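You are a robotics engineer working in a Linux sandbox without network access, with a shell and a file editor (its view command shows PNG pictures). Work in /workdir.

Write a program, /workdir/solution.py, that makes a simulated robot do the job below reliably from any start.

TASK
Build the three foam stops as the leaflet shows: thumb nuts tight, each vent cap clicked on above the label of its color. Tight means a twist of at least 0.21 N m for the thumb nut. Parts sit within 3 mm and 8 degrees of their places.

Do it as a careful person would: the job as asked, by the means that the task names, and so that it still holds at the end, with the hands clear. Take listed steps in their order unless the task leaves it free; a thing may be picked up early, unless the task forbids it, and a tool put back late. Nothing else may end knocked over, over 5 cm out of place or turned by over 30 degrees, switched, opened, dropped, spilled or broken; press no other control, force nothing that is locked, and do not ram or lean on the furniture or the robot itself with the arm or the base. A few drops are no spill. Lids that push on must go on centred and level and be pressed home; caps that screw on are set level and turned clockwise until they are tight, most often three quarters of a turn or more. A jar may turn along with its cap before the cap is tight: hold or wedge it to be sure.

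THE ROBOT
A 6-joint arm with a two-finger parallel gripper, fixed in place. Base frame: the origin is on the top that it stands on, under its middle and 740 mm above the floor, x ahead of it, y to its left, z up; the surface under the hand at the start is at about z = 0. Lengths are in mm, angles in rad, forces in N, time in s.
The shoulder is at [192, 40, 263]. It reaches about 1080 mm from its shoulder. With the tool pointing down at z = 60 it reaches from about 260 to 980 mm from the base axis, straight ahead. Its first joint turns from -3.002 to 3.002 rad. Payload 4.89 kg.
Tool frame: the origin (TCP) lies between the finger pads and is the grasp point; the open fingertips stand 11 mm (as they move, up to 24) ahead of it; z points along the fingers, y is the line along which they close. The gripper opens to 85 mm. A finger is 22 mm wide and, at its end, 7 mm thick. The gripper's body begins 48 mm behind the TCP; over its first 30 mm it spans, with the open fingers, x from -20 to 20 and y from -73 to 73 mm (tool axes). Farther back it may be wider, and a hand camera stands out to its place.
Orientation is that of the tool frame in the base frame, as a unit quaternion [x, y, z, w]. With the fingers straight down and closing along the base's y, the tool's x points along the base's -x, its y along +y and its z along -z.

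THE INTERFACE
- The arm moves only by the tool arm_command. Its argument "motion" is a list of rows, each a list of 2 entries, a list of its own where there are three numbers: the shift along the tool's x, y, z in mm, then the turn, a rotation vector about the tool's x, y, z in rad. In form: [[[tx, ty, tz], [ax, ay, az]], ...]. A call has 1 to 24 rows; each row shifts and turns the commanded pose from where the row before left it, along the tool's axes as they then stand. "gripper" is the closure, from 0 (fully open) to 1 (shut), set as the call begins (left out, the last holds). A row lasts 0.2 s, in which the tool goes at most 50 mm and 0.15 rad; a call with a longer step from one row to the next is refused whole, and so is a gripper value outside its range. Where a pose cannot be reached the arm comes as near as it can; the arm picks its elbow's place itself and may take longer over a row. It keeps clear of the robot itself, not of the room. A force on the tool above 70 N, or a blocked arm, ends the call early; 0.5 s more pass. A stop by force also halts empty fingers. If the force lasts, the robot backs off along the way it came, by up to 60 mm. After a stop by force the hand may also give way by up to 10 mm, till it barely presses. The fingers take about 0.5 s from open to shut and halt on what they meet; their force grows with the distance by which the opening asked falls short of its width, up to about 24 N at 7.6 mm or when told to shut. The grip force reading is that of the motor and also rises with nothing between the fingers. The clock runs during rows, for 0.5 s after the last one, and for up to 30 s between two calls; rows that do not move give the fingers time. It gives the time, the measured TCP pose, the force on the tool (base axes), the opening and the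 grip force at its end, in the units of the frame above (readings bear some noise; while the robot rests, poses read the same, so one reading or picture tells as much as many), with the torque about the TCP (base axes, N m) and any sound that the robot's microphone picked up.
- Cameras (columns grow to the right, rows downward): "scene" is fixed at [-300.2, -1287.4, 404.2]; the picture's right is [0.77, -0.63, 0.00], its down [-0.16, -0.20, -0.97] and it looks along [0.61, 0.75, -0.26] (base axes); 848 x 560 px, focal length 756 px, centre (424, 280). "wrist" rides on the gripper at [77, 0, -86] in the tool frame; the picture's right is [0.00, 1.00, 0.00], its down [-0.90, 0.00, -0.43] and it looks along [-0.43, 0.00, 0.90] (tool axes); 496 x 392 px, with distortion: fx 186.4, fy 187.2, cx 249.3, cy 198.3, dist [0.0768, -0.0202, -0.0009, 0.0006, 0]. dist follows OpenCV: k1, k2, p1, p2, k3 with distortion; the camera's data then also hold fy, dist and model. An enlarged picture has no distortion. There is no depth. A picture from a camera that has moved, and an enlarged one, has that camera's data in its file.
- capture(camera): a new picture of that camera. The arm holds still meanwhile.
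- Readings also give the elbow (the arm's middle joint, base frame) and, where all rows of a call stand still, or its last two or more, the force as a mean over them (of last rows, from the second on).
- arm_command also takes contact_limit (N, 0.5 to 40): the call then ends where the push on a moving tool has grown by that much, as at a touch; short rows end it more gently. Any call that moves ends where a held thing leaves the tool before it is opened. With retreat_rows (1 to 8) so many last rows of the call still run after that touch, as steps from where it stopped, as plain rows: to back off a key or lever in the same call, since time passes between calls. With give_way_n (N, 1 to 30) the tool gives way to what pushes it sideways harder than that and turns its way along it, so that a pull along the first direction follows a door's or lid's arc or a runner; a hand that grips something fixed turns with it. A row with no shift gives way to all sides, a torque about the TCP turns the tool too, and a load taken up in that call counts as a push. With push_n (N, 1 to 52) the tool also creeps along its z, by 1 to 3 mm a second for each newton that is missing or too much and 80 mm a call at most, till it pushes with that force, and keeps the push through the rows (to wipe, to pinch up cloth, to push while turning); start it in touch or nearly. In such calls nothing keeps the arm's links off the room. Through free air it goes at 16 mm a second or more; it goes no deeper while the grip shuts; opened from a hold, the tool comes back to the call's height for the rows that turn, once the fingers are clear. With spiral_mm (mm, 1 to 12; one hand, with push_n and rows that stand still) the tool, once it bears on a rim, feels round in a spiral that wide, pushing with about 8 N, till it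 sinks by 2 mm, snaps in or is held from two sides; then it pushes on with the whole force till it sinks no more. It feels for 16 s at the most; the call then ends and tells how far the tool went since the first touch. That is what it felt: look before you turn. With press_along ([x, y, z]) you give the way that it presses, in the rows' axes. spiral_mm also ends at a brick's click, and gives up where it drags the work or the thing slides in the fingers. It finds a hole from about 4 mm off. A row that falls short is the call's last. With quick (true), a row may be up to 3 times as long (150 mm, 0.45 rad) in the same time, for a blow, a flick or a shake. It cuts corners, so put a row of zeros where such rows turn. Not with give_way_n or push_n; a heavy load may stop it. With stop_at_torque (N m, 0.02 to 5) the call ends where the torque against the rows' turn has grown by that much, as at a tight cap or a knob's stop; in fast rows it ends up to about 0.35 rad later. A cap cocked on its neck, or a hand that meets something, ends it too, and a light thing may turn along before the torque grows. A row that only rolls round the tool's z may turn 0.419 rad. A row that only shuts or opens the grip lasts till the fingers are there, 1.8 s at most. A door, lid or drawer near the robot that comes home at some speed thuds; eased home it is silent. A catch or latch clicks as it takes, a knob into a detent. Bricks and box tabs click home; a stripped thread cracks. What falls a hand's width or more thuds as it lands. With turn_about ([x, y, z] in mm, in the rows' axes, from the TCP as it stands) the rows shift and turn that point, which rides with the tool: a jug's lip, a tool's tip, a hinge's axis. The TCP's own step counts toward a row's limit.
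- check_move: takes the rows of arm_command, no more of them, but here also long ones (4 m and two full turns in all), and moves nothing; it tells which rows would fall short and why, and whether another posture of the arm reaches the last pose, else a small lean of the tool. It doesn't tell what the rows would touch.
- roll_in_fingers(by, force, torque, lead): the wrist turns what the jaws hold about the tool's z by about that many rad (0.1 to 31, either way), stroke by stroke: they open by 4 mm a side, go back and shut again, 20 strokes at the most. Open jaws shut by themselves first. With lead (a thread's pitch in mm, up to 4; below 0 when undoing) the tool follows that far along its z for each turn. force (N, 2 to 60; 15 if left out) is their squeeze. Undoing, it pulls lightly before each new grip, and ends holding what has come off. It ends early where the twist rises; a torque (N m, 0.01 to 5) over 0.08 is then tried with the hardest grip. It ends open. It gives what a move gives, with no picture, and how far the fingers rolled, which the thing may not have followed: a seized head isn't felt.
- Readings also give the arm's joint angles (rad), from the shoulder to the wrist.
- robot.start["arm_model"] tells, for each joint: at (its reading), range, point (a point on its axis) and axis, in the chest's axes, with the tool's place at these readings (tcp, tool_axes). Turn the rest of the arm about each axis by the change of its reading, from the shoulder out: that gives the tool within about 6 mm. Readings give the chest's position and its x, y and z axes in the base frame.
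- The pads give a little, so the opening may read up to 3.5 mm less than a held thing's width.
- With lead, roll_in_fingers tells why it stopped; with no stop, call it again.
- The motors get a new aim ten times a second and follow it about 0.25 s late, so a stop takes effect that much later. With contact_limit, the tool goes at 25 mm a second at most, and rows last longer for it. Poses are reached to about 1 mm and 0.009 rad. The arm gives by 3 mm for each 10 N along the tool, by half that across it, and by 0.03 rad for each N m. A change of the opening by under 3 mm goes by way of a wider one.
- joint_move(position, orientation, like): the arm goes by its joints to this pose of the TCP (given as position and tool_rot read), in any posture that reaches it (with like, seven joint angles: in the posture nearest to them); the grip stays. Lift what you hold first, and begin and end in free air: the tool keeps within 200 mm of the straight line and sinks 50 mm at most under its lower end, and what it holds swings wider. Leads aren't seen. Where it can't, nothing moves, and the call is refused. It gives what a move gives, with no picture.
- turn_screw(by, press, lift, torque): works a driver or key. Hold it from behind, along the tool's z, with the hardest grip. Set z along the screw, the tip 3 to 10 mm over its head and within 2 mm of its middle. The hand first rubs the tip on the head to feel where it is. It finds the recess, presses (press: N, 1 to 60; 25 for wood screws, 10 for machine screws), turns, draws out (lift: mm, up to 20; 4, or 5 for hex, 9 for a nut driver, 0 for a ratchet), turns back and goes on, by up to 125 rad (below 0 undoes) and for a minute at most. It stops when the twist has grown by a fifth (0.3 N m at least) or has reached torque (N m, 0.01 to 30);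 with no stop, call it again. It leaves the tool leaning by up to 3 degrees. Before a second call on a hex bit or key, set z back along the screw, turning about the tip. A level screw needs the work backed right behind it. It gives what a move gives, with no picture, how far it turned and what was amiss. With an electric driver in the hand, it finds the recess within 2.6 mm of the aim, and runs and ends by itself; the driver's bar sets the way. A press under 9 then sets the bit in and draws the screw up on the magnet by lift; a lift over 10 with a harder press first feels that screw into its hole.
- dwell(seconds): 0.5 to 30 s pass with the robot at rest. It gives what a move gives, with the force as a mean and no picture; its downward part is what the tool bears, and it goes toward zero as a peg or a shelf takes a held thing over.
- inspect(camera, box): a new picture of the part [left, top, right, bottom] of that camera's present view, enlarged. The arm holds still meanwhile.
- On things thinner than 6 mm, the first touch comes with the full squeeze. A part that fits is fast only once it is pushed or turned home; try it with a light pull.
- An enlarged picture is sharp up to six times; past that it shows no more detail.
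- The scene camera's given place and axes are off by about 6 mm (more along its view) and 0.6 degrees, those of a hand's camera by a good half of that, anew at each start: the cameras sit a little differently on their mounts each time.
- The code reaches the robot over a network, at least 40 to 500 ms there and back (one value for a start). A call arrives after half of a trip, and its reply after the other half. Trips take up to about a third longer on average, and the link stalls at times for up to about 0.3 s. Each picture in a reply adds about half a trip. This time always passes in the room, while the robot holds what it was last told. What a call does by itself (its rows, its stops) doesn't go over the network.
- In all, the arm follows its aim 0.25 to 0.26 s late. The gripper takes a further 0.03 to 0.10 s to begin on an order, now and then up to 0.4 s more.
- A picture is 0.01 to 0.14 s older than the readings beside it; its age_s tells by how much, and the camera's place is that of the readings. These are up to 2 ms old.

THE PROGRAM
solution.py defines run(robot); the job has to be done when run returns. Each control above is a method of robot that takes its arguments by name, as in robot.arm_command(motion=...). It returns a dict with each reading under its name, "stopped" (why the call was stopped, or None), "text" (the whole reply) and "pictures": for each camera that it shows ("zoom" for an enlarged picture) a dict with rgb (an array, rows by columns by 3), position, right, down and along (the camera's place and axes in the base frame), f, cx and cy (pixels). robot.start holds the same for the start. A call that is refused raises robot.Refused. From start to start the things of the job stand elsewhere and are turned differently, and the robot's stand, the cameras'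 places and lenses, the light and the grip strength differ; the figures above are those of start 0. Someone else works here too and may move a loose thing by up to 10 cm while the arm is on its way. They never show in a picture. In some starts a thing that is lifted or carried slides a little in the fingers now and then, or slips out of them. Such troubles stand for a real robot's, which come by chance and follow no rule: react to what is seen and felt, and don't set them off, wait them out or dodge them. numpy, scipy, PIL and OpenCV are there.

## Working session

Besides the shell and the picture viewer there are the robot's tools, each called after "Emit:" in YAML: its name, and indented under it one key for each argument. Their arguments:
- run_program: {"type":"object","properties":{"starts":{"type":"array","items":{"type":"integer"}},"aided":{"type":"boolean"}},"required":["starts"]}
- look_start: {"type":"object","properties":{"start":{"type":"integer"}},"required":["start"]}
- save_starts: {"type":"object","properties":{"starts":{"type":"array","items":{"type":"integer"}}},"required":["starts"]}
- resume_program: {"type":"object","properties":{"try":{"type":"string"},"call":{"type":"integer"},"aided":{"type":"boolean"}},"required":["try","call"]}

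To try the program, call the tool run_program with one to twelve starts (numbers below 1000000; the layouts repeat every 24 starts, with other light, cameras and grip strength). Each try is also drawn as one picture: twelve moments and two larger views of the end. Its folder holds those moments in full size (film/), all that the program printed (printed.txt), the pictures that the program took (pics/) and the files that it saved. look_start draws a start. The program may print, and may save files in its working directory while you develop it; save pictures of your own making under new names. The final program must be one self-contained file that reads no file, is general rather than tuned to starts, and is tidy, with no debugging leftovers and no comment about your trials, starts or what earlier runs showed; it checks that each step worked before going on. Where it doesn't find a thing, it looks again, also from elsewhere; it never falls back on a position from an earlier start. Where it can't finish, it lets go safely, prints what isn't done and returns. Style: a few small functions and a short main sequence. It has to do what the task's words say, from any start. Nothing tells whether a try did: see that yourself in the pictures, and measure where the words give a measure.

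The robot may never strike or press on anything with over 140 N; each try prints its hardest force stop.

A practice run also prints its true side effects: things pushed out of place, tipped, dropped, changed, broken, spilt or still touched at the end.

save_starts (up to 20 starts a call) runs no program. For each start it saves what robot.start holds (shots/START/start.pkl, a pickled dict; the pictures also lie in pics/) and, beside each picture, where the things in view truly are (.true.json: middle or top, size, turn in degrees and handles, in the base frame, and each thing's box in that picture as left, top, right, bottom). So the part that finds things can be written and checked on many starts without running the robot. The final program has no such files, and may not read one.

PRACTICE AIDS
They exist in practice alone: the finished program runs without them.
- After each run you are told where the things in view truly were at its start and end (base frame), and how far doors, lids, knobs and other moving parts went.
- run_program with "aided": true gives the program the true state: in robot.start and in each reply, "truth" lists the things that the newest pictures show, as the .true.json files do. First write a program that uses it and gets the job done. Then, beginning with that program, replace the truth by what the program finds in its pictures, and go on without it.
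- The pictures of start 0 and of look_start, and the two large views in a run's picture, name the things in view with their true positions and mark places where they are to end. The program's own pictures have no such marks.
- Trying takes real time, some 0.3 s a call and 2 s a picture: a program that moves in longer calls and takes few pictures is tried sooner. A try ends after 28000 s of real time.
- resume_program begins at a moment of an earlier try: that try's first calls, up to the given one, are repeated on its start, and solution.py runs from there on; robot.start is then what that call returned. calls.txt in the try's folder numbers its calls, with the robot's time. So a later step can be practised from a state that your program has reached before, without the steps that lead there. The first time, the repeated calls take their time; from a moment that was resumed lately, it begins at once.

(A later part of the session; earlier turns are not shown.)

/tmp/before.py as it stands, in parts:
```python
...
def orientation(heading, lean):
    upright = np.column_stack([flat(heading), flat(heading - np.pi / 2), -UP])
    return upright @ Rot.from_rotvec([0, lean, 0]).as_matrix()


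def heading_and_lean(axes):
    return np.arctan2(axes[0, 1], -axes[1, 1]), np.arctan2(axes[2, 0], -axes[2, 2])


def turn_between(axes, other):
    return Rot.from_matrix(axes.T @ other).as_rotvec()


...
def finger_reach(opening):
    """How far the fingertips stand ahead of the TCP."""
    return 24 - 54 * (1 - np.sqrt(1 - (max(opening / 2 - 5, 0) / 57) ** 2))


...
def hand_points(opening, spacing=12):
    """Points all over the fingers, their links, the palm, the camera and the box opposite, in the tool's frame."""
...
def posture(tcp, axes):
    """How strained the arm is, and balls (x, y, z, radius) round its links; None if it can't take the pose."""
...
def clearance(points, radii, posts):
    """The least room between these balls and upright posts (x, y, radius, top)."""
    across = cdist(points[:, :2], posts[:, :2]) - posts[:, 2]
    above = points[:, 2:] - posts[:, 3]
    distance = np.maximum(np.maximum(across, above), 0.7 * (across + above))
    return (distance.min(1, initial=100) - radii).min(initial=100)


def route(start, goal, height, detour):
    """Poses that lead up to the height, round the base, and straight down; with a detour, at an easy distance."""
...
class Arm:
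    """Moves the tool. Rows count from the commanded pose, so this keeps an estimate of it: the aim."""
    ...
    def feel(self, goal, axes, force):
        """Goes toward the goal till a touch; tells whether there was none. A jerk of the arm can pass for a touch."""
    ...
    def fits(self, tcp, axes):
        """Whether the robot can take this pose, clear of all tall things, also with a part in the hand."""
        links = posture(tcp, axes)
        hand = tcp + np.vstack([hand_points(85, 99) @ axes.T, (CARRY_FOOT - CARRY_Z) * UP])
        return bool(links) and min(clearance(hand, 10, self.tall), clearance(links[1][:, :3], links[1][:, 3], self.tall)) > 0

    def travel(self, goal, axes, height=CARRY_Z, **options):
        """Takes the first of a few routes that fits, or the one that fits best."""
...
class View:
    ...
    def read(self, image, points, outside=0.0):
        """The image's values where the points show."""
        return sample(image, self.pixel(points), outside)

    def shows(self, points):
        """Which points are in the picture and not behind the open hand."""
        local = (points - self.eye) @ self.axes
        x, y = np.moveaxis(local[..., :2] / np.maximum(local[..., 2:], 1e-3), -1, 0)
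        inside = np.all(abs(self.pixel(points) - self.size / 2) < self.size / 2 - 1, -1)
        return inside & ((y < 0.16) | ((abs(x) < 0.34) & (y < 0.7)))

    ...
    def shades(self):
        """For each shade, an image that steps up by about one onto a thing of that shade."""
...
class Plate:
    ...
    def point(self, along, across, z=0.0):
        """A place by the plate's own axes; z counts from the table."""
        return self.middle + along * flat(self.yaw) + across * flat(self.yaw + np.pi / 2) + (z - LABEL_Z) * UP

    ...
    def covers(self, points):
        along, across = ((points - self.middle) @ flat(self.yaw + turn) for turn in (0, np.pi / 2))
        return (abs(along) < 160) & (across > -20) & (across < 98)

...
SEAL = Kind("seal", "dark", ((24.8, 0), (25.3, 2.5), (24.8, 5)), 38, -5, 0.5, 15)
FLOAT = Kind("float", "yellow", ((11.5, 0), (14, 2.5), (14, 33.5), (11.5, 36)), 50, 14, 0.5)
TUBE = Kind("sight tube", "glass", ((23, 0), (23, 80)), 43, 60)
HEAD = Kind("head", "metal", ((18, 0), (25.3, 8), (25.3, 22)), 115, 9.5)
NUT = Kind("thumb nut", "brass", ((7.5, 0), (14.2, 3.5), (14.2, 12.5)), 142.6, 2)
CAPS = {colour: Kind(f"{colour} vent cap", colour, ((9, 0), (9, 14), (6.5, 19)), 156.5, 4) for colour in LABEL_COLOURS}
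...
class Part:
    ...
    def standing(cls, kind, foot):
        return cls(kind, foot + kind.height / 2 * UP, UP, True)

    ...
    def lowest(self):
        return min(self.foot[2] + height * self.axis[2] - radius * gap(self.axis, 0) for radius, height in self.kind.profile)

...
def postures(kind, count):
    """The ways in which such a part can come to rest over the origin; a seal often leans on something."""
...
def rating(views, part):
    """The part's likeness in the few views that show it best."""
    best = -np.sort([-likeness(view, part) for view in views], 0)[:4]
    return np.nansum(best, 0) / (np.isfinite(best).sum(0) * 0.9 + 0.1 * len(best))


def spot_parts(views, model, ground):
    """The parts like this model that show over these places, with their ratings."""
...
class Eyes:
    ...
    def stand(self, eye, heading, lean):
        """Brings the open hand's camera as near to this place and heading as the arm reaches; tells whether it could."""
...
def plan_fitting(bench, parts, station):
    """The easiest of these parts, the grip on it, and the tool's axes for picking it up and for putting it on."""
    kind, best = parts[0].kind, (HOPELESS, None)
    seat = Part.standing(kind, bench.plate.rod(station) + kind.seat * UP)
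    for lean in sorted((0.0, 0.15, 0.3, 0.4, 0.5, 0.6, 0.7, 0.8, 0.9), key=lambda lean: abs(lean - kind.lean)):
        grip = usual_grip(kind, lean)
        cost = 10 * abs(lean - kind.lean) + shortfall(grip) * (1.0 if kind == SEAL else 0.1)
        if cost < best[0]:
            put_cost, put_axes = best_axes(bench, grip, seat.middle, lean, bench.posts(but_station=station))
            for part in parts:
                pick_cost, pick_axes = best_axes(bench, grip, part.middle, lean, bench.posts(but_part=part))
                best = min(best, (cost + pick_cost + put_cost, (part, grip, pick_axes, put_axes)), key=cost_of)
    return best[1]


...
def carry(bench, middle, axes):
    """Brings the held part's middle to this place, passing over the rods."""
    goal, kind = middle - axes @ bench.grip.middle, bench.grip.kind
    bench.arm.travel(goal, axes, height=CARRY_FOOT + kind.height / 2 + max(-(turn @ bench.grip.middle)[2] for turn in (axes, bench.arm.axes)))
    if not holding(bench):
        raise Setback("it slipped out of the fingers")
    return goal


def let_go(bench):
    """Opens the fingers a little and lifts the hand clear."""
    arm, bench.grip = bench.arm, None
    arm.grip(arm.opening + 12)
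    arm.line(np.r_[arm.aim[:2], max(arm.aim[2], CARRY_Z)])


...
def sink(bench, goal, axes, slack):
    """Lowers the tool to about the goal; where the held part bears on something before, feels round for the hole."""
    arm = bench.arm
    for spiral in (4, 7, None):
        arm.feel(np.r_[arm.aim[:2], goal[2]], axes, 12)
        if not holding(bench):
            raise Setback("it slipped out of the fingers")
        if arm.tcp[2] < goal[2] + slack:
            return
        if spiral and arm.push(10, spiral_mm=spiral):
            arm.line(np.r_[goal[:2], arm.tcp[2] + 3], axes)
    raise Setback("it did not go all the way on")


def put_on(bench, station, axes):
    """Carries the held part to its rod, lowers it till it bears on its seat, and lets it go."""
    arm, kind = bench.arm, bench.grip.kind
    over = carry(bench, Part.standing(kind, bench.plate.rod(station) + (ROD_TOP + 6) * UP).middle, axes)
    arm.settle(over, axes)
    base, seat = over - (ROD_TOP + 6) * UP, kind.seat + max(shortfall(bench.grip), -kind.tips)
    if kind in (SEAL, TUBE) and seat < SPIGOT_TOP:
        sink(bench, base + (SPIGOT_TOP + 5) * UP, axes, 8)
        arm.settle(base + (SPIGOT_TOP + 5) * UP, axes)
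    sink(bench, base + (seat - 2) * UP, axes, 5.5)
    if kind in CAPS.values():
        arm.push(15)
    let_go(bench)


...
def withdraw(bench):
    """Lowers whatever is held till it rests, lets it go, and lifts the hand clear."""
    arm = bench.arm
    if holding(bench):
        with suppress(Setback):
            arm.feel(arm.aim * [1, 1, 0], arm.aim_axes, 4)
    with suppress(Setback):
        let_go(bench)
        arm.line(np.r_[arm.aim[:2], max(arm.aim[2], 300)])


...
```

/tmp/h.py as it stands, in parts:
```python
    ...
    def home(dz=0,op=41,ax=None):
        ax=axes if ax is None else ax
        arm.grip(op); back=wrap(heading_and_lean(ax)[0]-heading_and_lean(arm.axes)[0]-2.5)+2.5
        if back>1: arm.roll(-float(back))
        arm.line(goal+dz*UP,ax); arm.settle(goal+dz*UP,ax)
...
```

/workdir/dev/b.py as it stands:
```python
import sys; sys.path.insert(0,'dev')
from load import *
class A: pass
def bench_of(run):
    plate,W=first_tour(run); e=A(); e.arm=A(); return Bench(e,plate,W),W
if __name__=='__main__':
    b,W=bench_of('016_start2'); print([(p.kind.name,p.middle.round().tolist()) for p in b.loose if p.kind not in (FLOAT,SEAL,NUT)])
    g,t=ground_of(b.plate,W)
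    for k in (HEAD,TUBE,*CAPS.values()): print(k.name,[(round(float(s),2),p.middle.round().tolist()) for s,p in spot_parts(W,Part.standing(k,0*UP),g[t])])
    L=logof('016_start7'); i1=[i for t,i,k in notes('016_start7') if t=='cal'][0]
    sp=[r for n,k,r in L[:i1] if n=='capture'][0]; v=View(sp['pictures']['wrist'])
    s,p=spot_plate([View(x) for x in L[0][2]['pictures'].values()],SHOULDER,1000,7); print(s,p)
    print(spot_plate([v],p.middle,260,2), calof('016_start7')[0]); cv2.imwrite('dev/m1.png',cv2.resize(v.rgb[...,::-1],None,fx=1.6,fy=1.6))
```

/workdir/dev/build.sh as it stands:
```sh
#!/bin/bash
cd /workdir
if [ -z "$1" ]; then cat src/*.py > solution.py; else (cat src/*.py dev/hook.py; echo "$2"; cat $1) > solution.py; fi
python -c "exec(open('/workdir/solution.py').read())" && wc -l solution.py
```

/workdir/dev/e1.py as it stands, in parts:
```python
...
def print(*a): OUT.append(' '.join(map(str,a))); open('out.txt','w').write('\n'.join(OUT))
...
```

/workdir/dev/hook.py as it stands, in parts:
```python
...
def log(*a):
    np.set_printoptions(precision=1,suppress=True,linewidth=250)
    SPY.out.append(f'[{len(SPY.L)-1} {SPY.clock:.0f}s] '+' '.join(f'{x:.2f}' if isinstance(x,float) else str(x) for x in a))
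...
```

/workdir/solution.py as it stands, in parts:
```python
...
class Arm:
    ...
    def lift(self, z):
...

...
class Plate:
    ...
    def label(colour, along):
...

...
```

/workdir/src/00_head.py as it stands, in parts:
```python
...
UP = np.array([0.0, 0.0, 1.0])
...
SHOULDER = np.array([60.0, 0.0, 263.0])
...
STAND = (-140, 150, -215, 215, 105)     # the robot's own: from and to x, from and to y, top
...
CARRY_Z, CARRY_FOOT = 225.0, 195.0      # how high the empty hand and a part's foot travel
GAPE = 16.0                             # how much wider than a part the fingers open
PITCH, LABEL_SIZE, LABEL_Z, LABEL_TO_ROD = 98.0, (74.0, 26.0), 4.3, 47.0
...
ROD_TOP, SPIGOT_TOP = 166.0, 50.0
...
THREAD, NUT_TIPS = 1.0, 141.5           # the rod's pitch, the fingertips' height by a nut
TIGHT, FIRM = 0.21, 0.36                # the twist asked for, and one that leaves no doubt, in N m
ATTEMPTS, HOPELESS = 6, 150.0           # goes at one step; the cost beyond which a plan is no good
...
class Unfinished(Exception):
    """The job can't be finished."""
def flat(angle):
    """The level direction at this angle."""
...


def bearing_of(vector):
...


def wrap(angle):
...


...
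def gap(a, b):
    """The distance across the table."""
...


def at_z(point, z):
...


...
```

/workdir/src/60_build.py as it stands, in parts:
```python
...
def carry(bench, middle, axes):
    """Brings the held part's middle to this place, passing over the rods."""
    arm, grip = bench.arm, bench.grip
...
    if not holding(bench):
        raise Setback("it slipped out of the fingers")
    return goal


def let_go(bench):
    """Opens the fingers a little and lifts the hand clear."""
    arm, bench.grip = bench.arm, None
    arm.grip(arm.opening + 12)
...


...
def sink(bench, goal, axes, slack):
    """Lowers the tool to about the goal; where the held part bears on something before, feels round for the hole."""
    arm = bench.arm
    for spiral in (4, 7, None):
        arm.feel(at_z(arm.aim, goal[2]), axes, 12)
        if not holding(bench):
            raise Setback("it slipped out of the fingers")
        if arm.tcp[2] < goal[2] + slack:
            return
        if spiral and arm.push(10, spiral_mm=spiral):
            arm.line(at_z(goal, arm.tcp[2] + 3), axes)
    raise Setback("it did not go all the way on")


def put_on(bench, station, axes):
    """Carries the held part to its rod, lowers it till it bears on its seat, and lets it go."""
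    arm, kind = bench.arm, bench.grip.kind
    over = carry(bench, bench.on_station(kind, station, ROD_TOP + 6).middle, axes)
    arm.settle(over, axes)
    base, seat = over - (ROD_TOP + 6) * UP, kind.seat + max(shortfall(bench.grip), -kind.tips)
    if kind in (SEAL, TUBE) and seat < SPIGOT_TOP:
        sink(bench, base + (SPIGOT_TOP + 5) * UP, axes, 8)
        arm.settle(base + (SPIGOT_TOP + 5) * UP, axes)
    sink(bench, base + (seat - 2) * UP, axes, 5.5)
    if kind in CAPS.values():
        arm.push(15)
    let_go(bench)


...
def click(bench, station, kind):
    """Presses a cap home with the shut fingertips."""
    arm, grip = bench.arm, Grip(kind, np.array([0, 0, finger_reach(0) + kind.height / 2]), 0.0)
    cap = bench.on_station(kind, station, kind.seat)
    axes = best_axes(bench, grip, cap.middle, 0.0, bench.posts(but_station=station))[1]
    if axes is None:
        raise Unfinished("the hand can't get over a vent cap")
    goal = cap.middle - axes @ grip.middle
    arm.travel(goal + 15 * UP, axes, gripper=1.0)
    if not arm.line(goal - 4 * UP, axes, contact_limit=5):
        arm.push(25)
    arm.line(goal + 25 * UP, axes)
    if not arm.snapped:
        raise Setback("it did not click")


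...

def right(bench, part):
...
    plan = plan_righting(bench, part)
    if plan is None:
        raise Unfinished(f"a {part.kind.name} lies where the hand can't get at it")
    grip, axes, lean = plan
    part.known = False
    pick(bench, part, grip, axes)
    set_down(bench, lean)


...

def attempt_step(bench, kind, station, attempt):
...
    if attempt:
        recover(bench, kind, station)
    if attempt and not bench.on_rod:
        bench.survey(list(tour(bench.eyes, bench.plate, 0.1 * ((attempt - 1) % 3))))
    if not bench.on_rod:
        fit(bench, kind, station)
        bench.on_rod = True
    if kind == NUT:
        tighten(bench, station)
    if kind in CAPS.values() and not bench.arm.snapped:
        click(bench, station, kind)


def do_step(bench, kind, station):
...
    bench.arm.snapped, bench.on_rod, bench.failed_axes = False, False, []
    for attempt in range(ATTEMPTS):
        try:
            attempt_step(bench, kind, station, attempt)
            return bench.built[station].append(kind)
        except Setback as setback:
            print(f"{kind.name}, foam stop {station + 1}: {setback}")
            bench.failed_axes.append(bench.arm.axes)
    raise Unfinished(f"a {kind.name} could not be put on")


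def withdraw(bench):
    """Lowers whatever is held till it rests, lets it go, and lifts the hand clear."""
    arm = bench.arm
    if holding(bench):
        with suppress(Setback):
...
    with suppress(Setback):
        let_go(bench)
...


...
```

```bash
cd /workdir && cat > src/50_bench.py <<'E'


# ---------------------------------------------------------------- what stands where

def shares(views, ground, *shades):
    """For each shade, the share of the views that show it at each place."""
    shown = [view.shows(ground) for view in views]
    for shade in shades:
        votes = sum(seen & (view.read(view.shades[shade], ground) > 0.5) for view, seen in zip(views, shown))
        yield votes / np.maximum(sum(shown), 1)


def table_top(bare):
    """The cells within the outline of the largest stretch of bare table."""
    stretches, count = ndimage.label(ndimage.binary_opening(bare, np.ones((5, 5))))
    if not count:
        raise Unfinished("the table does not show in the pictures")
    largest = stretches == np.bincount(stretches[stretches > 0]).argmax()
    return cv2.fillConvexPoly(np.zeros(bare.shape, np.uint8), cv2.convexHull(np.argwhere(largest.T)), 1) > 0


def clutter_heights(covered, wood, paper):
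    """The seals' rail is low and a leaflet's stand slopes up; all else counts as the taller the wider it is."""
    depth = CELL * ndimage.distance_transform_edt(ndimage.binary_opening(covered, np.ones((3, 3))))
    patches, count = ndimage.label(depth)
    rail, leaflet = (ndimage.mean(share, patches, range(count + 1))[patches] > 0.3 for share in (wood, paper))
    behind = np.maximum.accumulate(ndimage.maximum_filter1d(depth * leaflet, 99, axis=0), axis=1)
    heights = [0, np.where(depth > 20, SEAL.rest, 1), np.minimum(35 + 1.7 * behind, 270)]
    return np.select([depth == 0, rail, leaflet], heights, np.minimum(50 + 1.4 * depth, 240))


def stand_posts():
    x1, x2, y1, y2, top = STAND
    return [[x, y, 15, top] for x in np.linspace(x1, x2 - 15, 12) for y in np.linspace(y1 + 15, y2 - 15, 24)]


def same_place(part, others):
    return any(other.kind == part.kind and gap(part.middle, other.middle) < 15 for other in others)


class Bench:
    """Knows the loose parts, what is built, and all else on the table as upright posts (x, y, radius, top)."""

    def __init__(self, eyes, plate, views):
        self.eyes, self.arm, self.plate, self.first_views = eyes, eyes.arm, plate, views
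        self.built = [[], [], []]       # the kinds on each rod
        self.loose, self.mistaken, self.homes = [], [], []
        self.grip, self.on_rod, self.failed_axes = None, False, []      # of the step under way
        self.survey(views)
        self.homes = list(self.loose)

    def steps(self):
        """The parts in the leaflet's order, with their stations."""
        rounds = [[kind] * 3 for kind in (SEAL, FLOAT, TUBE, HEAD, NUT)] + [[CAPS[c] for c in self.plate.colours]]
        return [(kind, station) for kinds in rounds for station, kind in enumerate(kinds)]

    def missing(self):
        return [(kind, station) for kind, station in self.steps() if kind not in self.built[station]]

    def forget(self, part):
        self.loose = [other for other in self.loose if other is not part]

    def floor(self, places):
        return LABEL_Z * self.plate.covers(places)

    def on_station(self, kind, station, foot):
        """Such a part, upright on this station's rod with its foot at that height."""
        return Part.standing(kind, self.plate.rod(station) + foot * UP)

    def survey(self, views):
        """Keeps the parts that still show where they were, seeks the rest, and maps all else."""
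        along, across = np.mgrid[-640:641:CELL, -320:481:CELL]
        ground = self.plate.point(along[..., None], across[..., None])
        bare, wood, paper = shares(views, ground, "table", "wood", "paper")
        table = table_top(bare > 0)
        self.loose = [part for part in self.loose if part.known and rating(views, part) > 0.35]
        for kind in (TUBE, FLOAT, HEAD, SEAL, *CAPS.values(), NUT):
            self.add_parts(views, kind, ground[table] + self.floor(ground[table])[:, None] * UP)
        self.add_clutter(ground, table & (bare == 0), wood, paper)
        from_edge = CELL * ndimage.distance_transform_edt(np.pad(table, 1))[1:-1, 1:-1]
        handy = (from_edge > 80) & (abs(gap(ground, SHOULDER) - 580) < 180) & (ground[..., 0] > 160)
        self.inland = ground[::8, ::8][handy[::8, ::8]]

    def add_parts(self, views, kind, ground):
        """At first the parts stand ready; later they may lie in any way, but not where something else showed before."""
        first = views is self.first_views
        wanted = sum(other == kind for other, _ in self.missing()) - sum(part.kind == kind for part in self.loose)
        models = [Part.standing(kind, kind.rest * UP)] if first else postures(kind, 8)
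        found = [pair for model in models if wanted for pair in spot_parts(views, model, ground)]
        for score, part in sorted(found, key=lambda pair: -pair[0]):
            taken = any(gap(part.middle, near.middle) < 0.7 * (kind.radius + near.kind.radius) for near in self.loose)
            new = first or same_place(part, self.homes) or rating(self.first_views, part) < score - 0.2
            if wanted and score > (0.6 if first else 0.45) and new and not (taken or same_place(part, self.mistaken)):
                self.loose.append(part)
                wanted -= 1

    def add_clutter(self, ground, covered, wood, paper):
        """Turns what hides the table into posts, but for the loose parts."""
        plate = self.plate.covers(ground)
        for part in self.loose:
            covered &= (gap(ground, part.middle) > part.extent + 14) | (part.kind == SEAL and part.known)
        tops = np.where(plate, LABEL_Z, clutter_heights(covered & ~plate, wood, paper))
        chosen = (tops > 0) & (~ndimage.binary_erosion(tops > 0) | ((np.indices(tops.shape) % 4).sum(0) == 0))
        posts = np.column_stack([ground[chosen][:, :2], np.full(chosen.sum(), CELL / 2), tops[chosen]])
        self.fixed = np.vstack([posts, stand_posts()])
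        self.arm.tall = self.fixed[self.fixed[:, 3] > 150]

    def station_posts(self, station):
        """The rod, the spigot, the body, the parts on them, and the two hose barbs."""
        rod, shapes = self.plate.rod(station), [(5, ROD_TOP), (19, SPIGOT_TOP), (28, SEAL.seat)]
        shapes += [(kind.radius, kind.seat + kind.height) for kind in self.built[station]]
        barbs = [[*(rod + 40 * flat(self.plate.yaw + turn))[:2], 12, 28] for turn in (1.1, 2.05)]
        return [[*rod[:2], radius, top] for radius, top in shapes] + barbs

    def posts(self, but_part=None, but_station=None):
        parts = [[*part.middle[:2], part.extent, part.top] for part in self.loose if part is not but_part]
        stations = [self.station_posts(station) for station in range(3) if station != but_station]
        return np.vstack([self.fixed, *parts, *stations])

    def free_places(self, kind):
        """Where to set such a part down: a seal on its rail, others near the plate where there is room."""
        if kind == SEAL:
            pegs = [home.foot for home in self.homes if home.kind == SEAL]
            return [peg for peg in pegs if all(gap(peg, part.foot) > 45 for part in self.loose)]
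        posts = self.posts()
        room = (cdist(self.inland[:, :2], posts[:, :2]) - posts[:, 2]).min(1)
        return self.inland[np.argsort(gap(self.inland, self.plate.middle) / 6 - np.minimum(room, 120))[:12:4]]
E
cat > src/55_plan.py <<'E'


# ---------------------------------------------------------------- choosing how to hold a part

HEADINGS = np.radians(np.arange(0, 360, 7.5))
FITTING_LEANS = (0.0, 0.15, 0.3, 0.4, 0.5, 0.6, 0.7, 0.8, 0.9)
RIGHTING_LEANS = (0.0, 0.3, -0.3, 0.5, -0.5, -0.6, -0.7, 0.7, 0.85, 0.95, 1.05)


@dataclass(frozen=True)
class Grip:
    kind: Kind
    middle: np.ndarray      # of the part, in the tool's frame
    lean: float             # of the hand, at which the part is upright

    def carry_z(self, axes):
        """The TCP's height at which the part passes over the rods."""
        return CARRY_FOOT + self.kind.height / 2 - (axes @ self.middle)[2]


def usual_grip(kind, lean):
    """The grip on a part that stands ready: by the lower corner of the fingertips."""
    beside_corner = 11 * max(1 - lean / 0.85, 0) * np.cos(lean)
    from_corner = np.array([beside_corner, 0, kind.height / 2 - kind.tips]) @ orientation(0.0, lean)
    return Grip(kind, np.array([-11, 0, finger_reach(2 * kind.radius)]) + from_corner, lean)


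@cache
def low_grip(kind, lean, stances):
    """The surest grip whose fingertips clear the floor at each stance (the hand's lean, the middle's height)."""
    x, back = np.mgrid[-20:21, -30:20:0.5].reshape(2, -1)
    line = np.linspace(*kind.waist, 40)[:, None]
    on_pad = (abs(x + line * np.sin(lean)) < 10) & (abs(back + line * np.cos(lean) - 11) < 10.5)
    worth = np.minimum(on_pad.mean(0) * (np.ptp(line) + 4), 14) - np.hypot(x, back - 6) / 10
    for tilt, height in stances:
        worth[height - 11 * abs(np.sin(tilt)) - x * np.sin(tilt) - back * np.cos(tilt) < 1] = -np.inf
    best = worth.argmax()
    if worth[best] > 2.5:
        return Grip(kind, np.array([x[best], 0, finger_reach(2 * kind.radius) - back[best]]), lean)


def shortfall(grip):
    """How far over its seat a part must be let go, lest the hand meet the rod's tip."""
    points = (hand_points(2 * grip.kind.radius) - grip.middle) @ orientation(0.0, grip.lean).T
    over_rod = points[gap(points, 0) < 7.5][:, 2].min(initial=ROD_TOP) + grip.kind.height / 2
    return max(ROD_TOP + 2 - grip.kind.seat - over_rod, 0)


def awkwardness(grip, tcp, axes, posts, near):
    """The cost of a pose: for the arm's strain, and for little room round its links or round the hand."""
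    low = posture(tcp, axes)
    if not (low and posture(at_z(tcp, max(CARRY_Z, grip.carry_z(axes))), axes)):
        return np.inf
    (strain, balls), hand = low, hand_points(2 * grip.kind.radius + GAPE)
    points = tcp + hand @ axes.T
    low_points = points[points[:, 2] < near[:, 3].max(initial=0) + 20]
    by_hand = min(clearance(low_points, 0, near), points[hand[:, 2] < -45, 2].min())
    by_links = min(clearance(balls[:, :3], balls[:, 3], posts[posts[:, 3] > 20]), (balls[:, 2] - balls[:, 3]).min())
    return strain + max(12 - by_hand, 0) ** 2 / 6 + max(30 - by_links, 0) ** 2 / 20


def best_axes(bench, grip, middle, lean, posts, headings=HEADINGS):
    """The least awkward of these headings for holding the part at this place: its cost, and the tool's axes."""
    near, best = posts[gap(posts[:, :3], middle) - posts[:, 2] < 220], (np.inf, None)
    for heading in headings:
        axes = orientation(heading, lean)
        cost = awkwardness(grip, middle - axes @ grip.middle, axes, posts, near)
        cost += 20 * sum(np.linalg.norm(turn_between(axes, other)) < 0.25 for other in bench.failed_axes)
        best = min(best, (cost, axes), key=cost_of)
    return best


def plan_fitting(bench, parts, station):
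    """The easiest of these parts, the grip on it, and the tool's axes for picking it up and for putting it on."""
    kind, best = parts[0].kind, (HOPELESS, None)
    seat = bench.on_station(kind, station, kind.seat)
    for lean in sorted(FITTING_LEANS, key=lambda lean: abs(lean - kind.lean)):
        grip = usual_grip(kind, lean)
        cost = 10 * abs(lean - kind.lean) + shortfall(grip) * (1.0 if kind == SEAL else 0.1)
        if cost < best[0]:
            put_cost, put_axes = best_axes(bench, grip, seat.middle, lean, bench.posts(but_station=station))
            for part in parts:
                pick_cost, pick_axes = best_axes(bench, grip, part.middle, lean, bench.posts(but_part=part))
                best = min(best, (cost + pick_cost + put_cost, (part, grip, pick_axes, put_axes)), key=cost_of)
    return best[1]


def resting_height(kind, tilt):
    return kind.height / 2 if abs(np.cos(tilt)) > 0.7 else kind.radius


def plan_resting(bench, grip, lean):
    """Where and how to set the held part down with the hand at this lean: the cost, the tool's axes, its middle."""
    posts, best = bench.posts(), (np.inf, None, None)
    for place in bench.free_places(grip.kind):
        middle = place + resting_height(grip.kind, grip.lean - lean) * UP
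        best = min(best, (*best_axes(bench, grip, middle, lean, posts, HEADINGS[::2]), middle), key=cost_of)
    return best


def righting_grips(part, heading, lean):
    """Grips on a fallen part with this hand, each with the lean for setting it down and the tilt that is then left."""
    kind, along = part.kind, part.axis @ orientation(heading, lean)
    upright = np.arctan2(along[0], -along[2])
    upright = wrap(2 * upright) / 2 if kind.reversible else upright
    for tilt in [0] if kind == SEAL else np.pi / 2 * np.array([0, 1, -1, 2]):
        down = wrap(upright - tilt)
        stances = (lean, part.middle[2] - part.lowest()), (down, resting_height(kind, tilt) + kind.rest)
        grip = -0.75 < down < 1.1 and low_grip(kind, upright, stances)
        if grip:
            yield grip, down, tilt


def plan_righting(bench, part):
    """The grip on a fallen part, the tool's axes for picking it up, and the lean at which to set it down.

    It is set down upright if that can be done in one go; else on its side, or at least where there is more room.
    """
    posts, toward, picks, best = bench.posts(but_part=part), bearing_of(part.axis), [], (HOPELESS, None)
    choices = [HEADINGS] if abs(part.axis[2]) > 0.996 else [[toward], [toward + np.pi]]
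    for headings, lean in product(choices, RIGHTING_LEANS):
        for grip, down, tilt in righting_grips(part, headings[0], lean):
            cost, axes = best_axes(bench, grip, part.middle, lean, posts, headings)
            picks.append((cost + 20 * abs(tilt) + 3 * (lean ** 2 + down ** 2), grip, axes, down))
    for cost, grip, axes, down in sorted(picks, key=cost_of):
        if cost < best[0]:
            best = min(best, (cost + plan_resting(bench, grip, down)[0], (grip, axes, down)), key=cost_of)
    return best[1]
E
python - <<'E'
def sub(p,*pairs):
    s=open(p).read()
    for a,b in pairs:
        assert s.count(a)>=1,(p,a,s.count(a))
        s=s.replace(a,b)
    open(p,'w').write(s)
sub('src/00_head.py',('''THREAD, NUT_TIPS''','''CELL = 4                                # of the table's map
THREAD, NUT_TIPS'''))
sub('src/60_build.py',
('''    goal, kind = middle - axes @ bench.grip.middle, bench.grip.kind
    bench.arm.travel(goal, axes, height=CARRY_FOOT + kind.height / 2 + max(-(turn @ bench.grip.middle)[2] for turn in (axes, bench.arm.axes)))
''','''    arm, grip = bench.arm, bench.grip
    goal = middle - axes @ grip.middle
    arm.travel(goal, axes, height=max(grip.carry_z(axes), grip.carry_z(arm.axes)))
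'''),
('''    arm.line(np.r_[arm.aim[:2], max(arm.aim[2], CARRY_Z)])''','''    arm.lift(CARRY_Z)'''),
('''        arm.line(np.r_[arm.aim[:2], max(arm.aim[2], 300)])''','''        arm.lift(300)'''),
('''np.r_[arm.aim[:2], goal[2]]''','''at_z(arm.aim, goal[2])'''),
('''np.r_[goal[:2], arm.tcp[2] + 3]''','''at_z(goal, arm.tcp[2] + 3)'''),
('''arm.feel(arm.aim * [1, 1, 0], arm.aim_axes, 4)''','''arm.feel(at_z(arm.aim, 0), arm.aim_axes, 4)'''),
('''Part.standing(kind, bench.plate.rod(station) + (ROD_TOP + 6) * UP)''','''bench.on_station(kind, station, ROD_TOP + 6)'''),
('''Part.standing(kind, bench.plate.rod(station) + kind.seat * UP)''','''bench.on_station(kind, station, kind.seat)'''),
('''def right(bench, part):
''','''def right(bench, part):
    """Picks up a part that has fallen or is hemmed in, and sets it down better."""
'''),
('''def attempt_step(bench, kind, station, attempt):
''','''def attempt_step(bench, kind, station, attempt):
    """Does what is left of the step; after a setback, first finds out how things stand."""
'''),
('''def do_step(bench, kind, station):
''','''def do_step(bench, kind, station):
    """Puts one part on, and makes it fast if it is a nut or a cap."""
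'''))
E
dev/build.sh; awk 'length>120{print FILENAME":"FNR": "length}' src/*.py
cat > dev/replay.py <<'E'
"""feeds logged replies to two versions and compares their calls"""
import pickle,sys,numpy as np,time,io,contextlib
class End(BaseException): pass
def calls(src,L):
    out=[]; pos={}
    class R:
        start=L[0][2]
        class Refused(Exception): pass
        i=0
        def __getattr__(s,name):
            def call(**k):
                s.i+=1
                if s.i>=len(L) or L[s.i][0]!=name: raise End
                out.append((name,k)); return L[s.i][2]
            return call
    ns={'__name__':'m'}; sys.modules['m']=type(sys)('m'); exec(compile(open(src).read(),src,'exec'),ns)
    try: ns['run'](R())
    except End: pass
    return out
def flat_(k): return np.concatenate([np.ravel(v) for v in k.values() if not isinstance(v,str)]+[[]])
for run in sys.argv[3:]:
    L=pickle.load(open(f'/workdir/runs/{run}/log.pkl','rb')); t=time.time()
    a,b=calls(sys.argv[1],L),calls(sys.argv[2],L)
    bad=[i for i,(x,y) in enumerate(zip(a,b)) if flat_(x[1]).shape!=flat_(y[1]).shape or not np.allclose(flat_(x[1]),flat_(y[1]),atol=1e-3)]
    print(run,len(L),len(a),len(b),'differ',bad[:5],round(time.time()-t))
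E
python dev/replay.py /tmp/before.py solution.py 016_start6 016_start9 017_start3 2>&1 | tail
```

```text
1271 solution.py
016_start6 518 42 42 differ [] 15
016_start9 510 43 43 differ [] 16
float, foam stop 1: it slipped out of the fingers
float, foam stop 1: it slipped out of the fingers
017_start3 911 138 138 differ [] 135
```

```bash
cd /workdir && (python dev/replay.py /tmp/before.py solution.py 017_start2 2>&1 | tail -3) & cd /workdir && cat > dev/t_all.py <<'E'
import sys; sys.path.insert(0,'dev')
from b import *
for run in sys.argv[1:]:
    b,W=bench_of(run); arm=Arm.__new__(Arm); arm.tall=b.arm.tall; out=[]; n=len(b.loose); bad=0
    for kind,st in b.steps():
        parts=[p for p in b.loose if p.kind==kind]
        r=plan_fitting(b,parts,st) if parts else None
        if not r: out.append(f'{kind.name[:3]}:NONE'); b.forget(parts[0]) if parts else 0; b.built[st].append(kind); continue
        p,g,a1,a2=r; l=heading_and_lean(a1)[1]
        c=best_axes(b,g,p.middle,l,b.posts(but_part=p))[0]+best_axes(b,g,b.on_station(kind,st,kind.seat).middle,l,b.posts(but_station=st))[0]
        s=(p.middle-a1@g.middle,a1); e=(b.on_station(kind,st,172).middle-a2@g.middle,a2)
        unfit=min(sum(not arm.fits(*q) for q in route(s,e,max(g.carry_z(a1),g.carry_z(a2))+rise,d)[:-1]) for rise,d in product((0,60,110),(False,True)))
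        if c>8 or unfit: out.append(f'{kind.name[:3]}:{c:.0f}/{unfit}')
        b.forget(p); b.built[st].append(kind)
    print(run,n,*out,flush=True)
E
python dev/t_all.py 016_start0 009_start1 017_start2 017_start3 017_start4 017_start5 016_start6 016_start7 010_start8 016_start9 017_start10 016_start11; wait
```

```text
016_start0 18
009_start1 18
seal, foam stop 2: it is not where it was
seal, foam stop 2: it is not where it was
017_start2 628 98 98 differ [] 94
017_start2 18
017_start3 18 thu:8/0
017_start4 18
017_start5 18
016_start6 18
016_start7 18
010_start8 18 hea:32/0
016_start9 18
Still running in the background as job /tmp/bash_jobs.1000/b8f1ff114c7f (pid 5777).
```

```bash
cd /workdir && tail -3 /tmp/bash_jobs.1000/b8f1ff114c7f/stdout; cat > /tmp/q.py <<'E'
import sys; sys.path.insert(0,'dev')
from b import *
b,W=bench_of('010_start8')
for p in b.loose:
    if p.kind==HEAD: d=p.middle-b.plate.middle; print(p.middle, d@flat(b.plate.yaw), d@flat(b.plate.yaw+np.pi/2))
for s in range(12):
    print(s,int(pickle.load(open(f'shots/{s}/start.pkl','rb')).get('truth',[{'centre':[0]}])[0]['centre'][0]), [t['centre'] for t in json.load(open(f'shots/{s}/pics/000_scene.true.json'))['things']][0])
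E
python /tmp/q.py
```

```text
016_start9 18
017_start10 18
016_start11 18 flo:9/0
[ 715.4 -442.9   10.6] 219.29252856784882 34.58596882188199
[ 755.  -532.4   10.6] 310.58560414740833 -0.7067420832036362
[ 995.3 -250.    10.6] 280.8487651476207 368.9190199802963
0 0 [321.0, -804.0, 18.0]
1 0 [342.0, -750.0, 18.0]
2 0 [857.0, -205.0, 18.0]
3 0 [749.0, -158.0, 18.0]
4 0 [886.0, -248.0, 18.0]
5 0 [866.0, -275.0, 18.0]
6 0 [645.0, -16.0, 18.0]
7 0 [788.0, 454.0, 18.0]
8 0 [891.0, -313.0, 18.0]
9 0 [403.0, -603.0, 18.0]
10 0 [438.0, -152.0, 18.0]
11 0 [791.0, 356.0, 18.0]
```

```bash
cd /workdir && cat > /tmp/line.py <<'E'
STRIP=0
K=('seal','float','tube','head','nut','cap')
DROPS={886:{**{(k,0):'look' for k in ('tube','nut','cap')},**{(k,1):'rod' for k in K}},
 866:{('tube',0):'look',('tube',1):'rod',**{(k,2):d for k,d in zip(K,(6,8,7,6,5,5))}},
 321:{('tube',1):(0.1,0.9),('float',1):(0.1,0.9),('nut',0):(0.8,0.0)}}
E
dev/build.sh dev/trace.py "$(cat /tmp/line.py)"
```

```text
1398 solution.py
```

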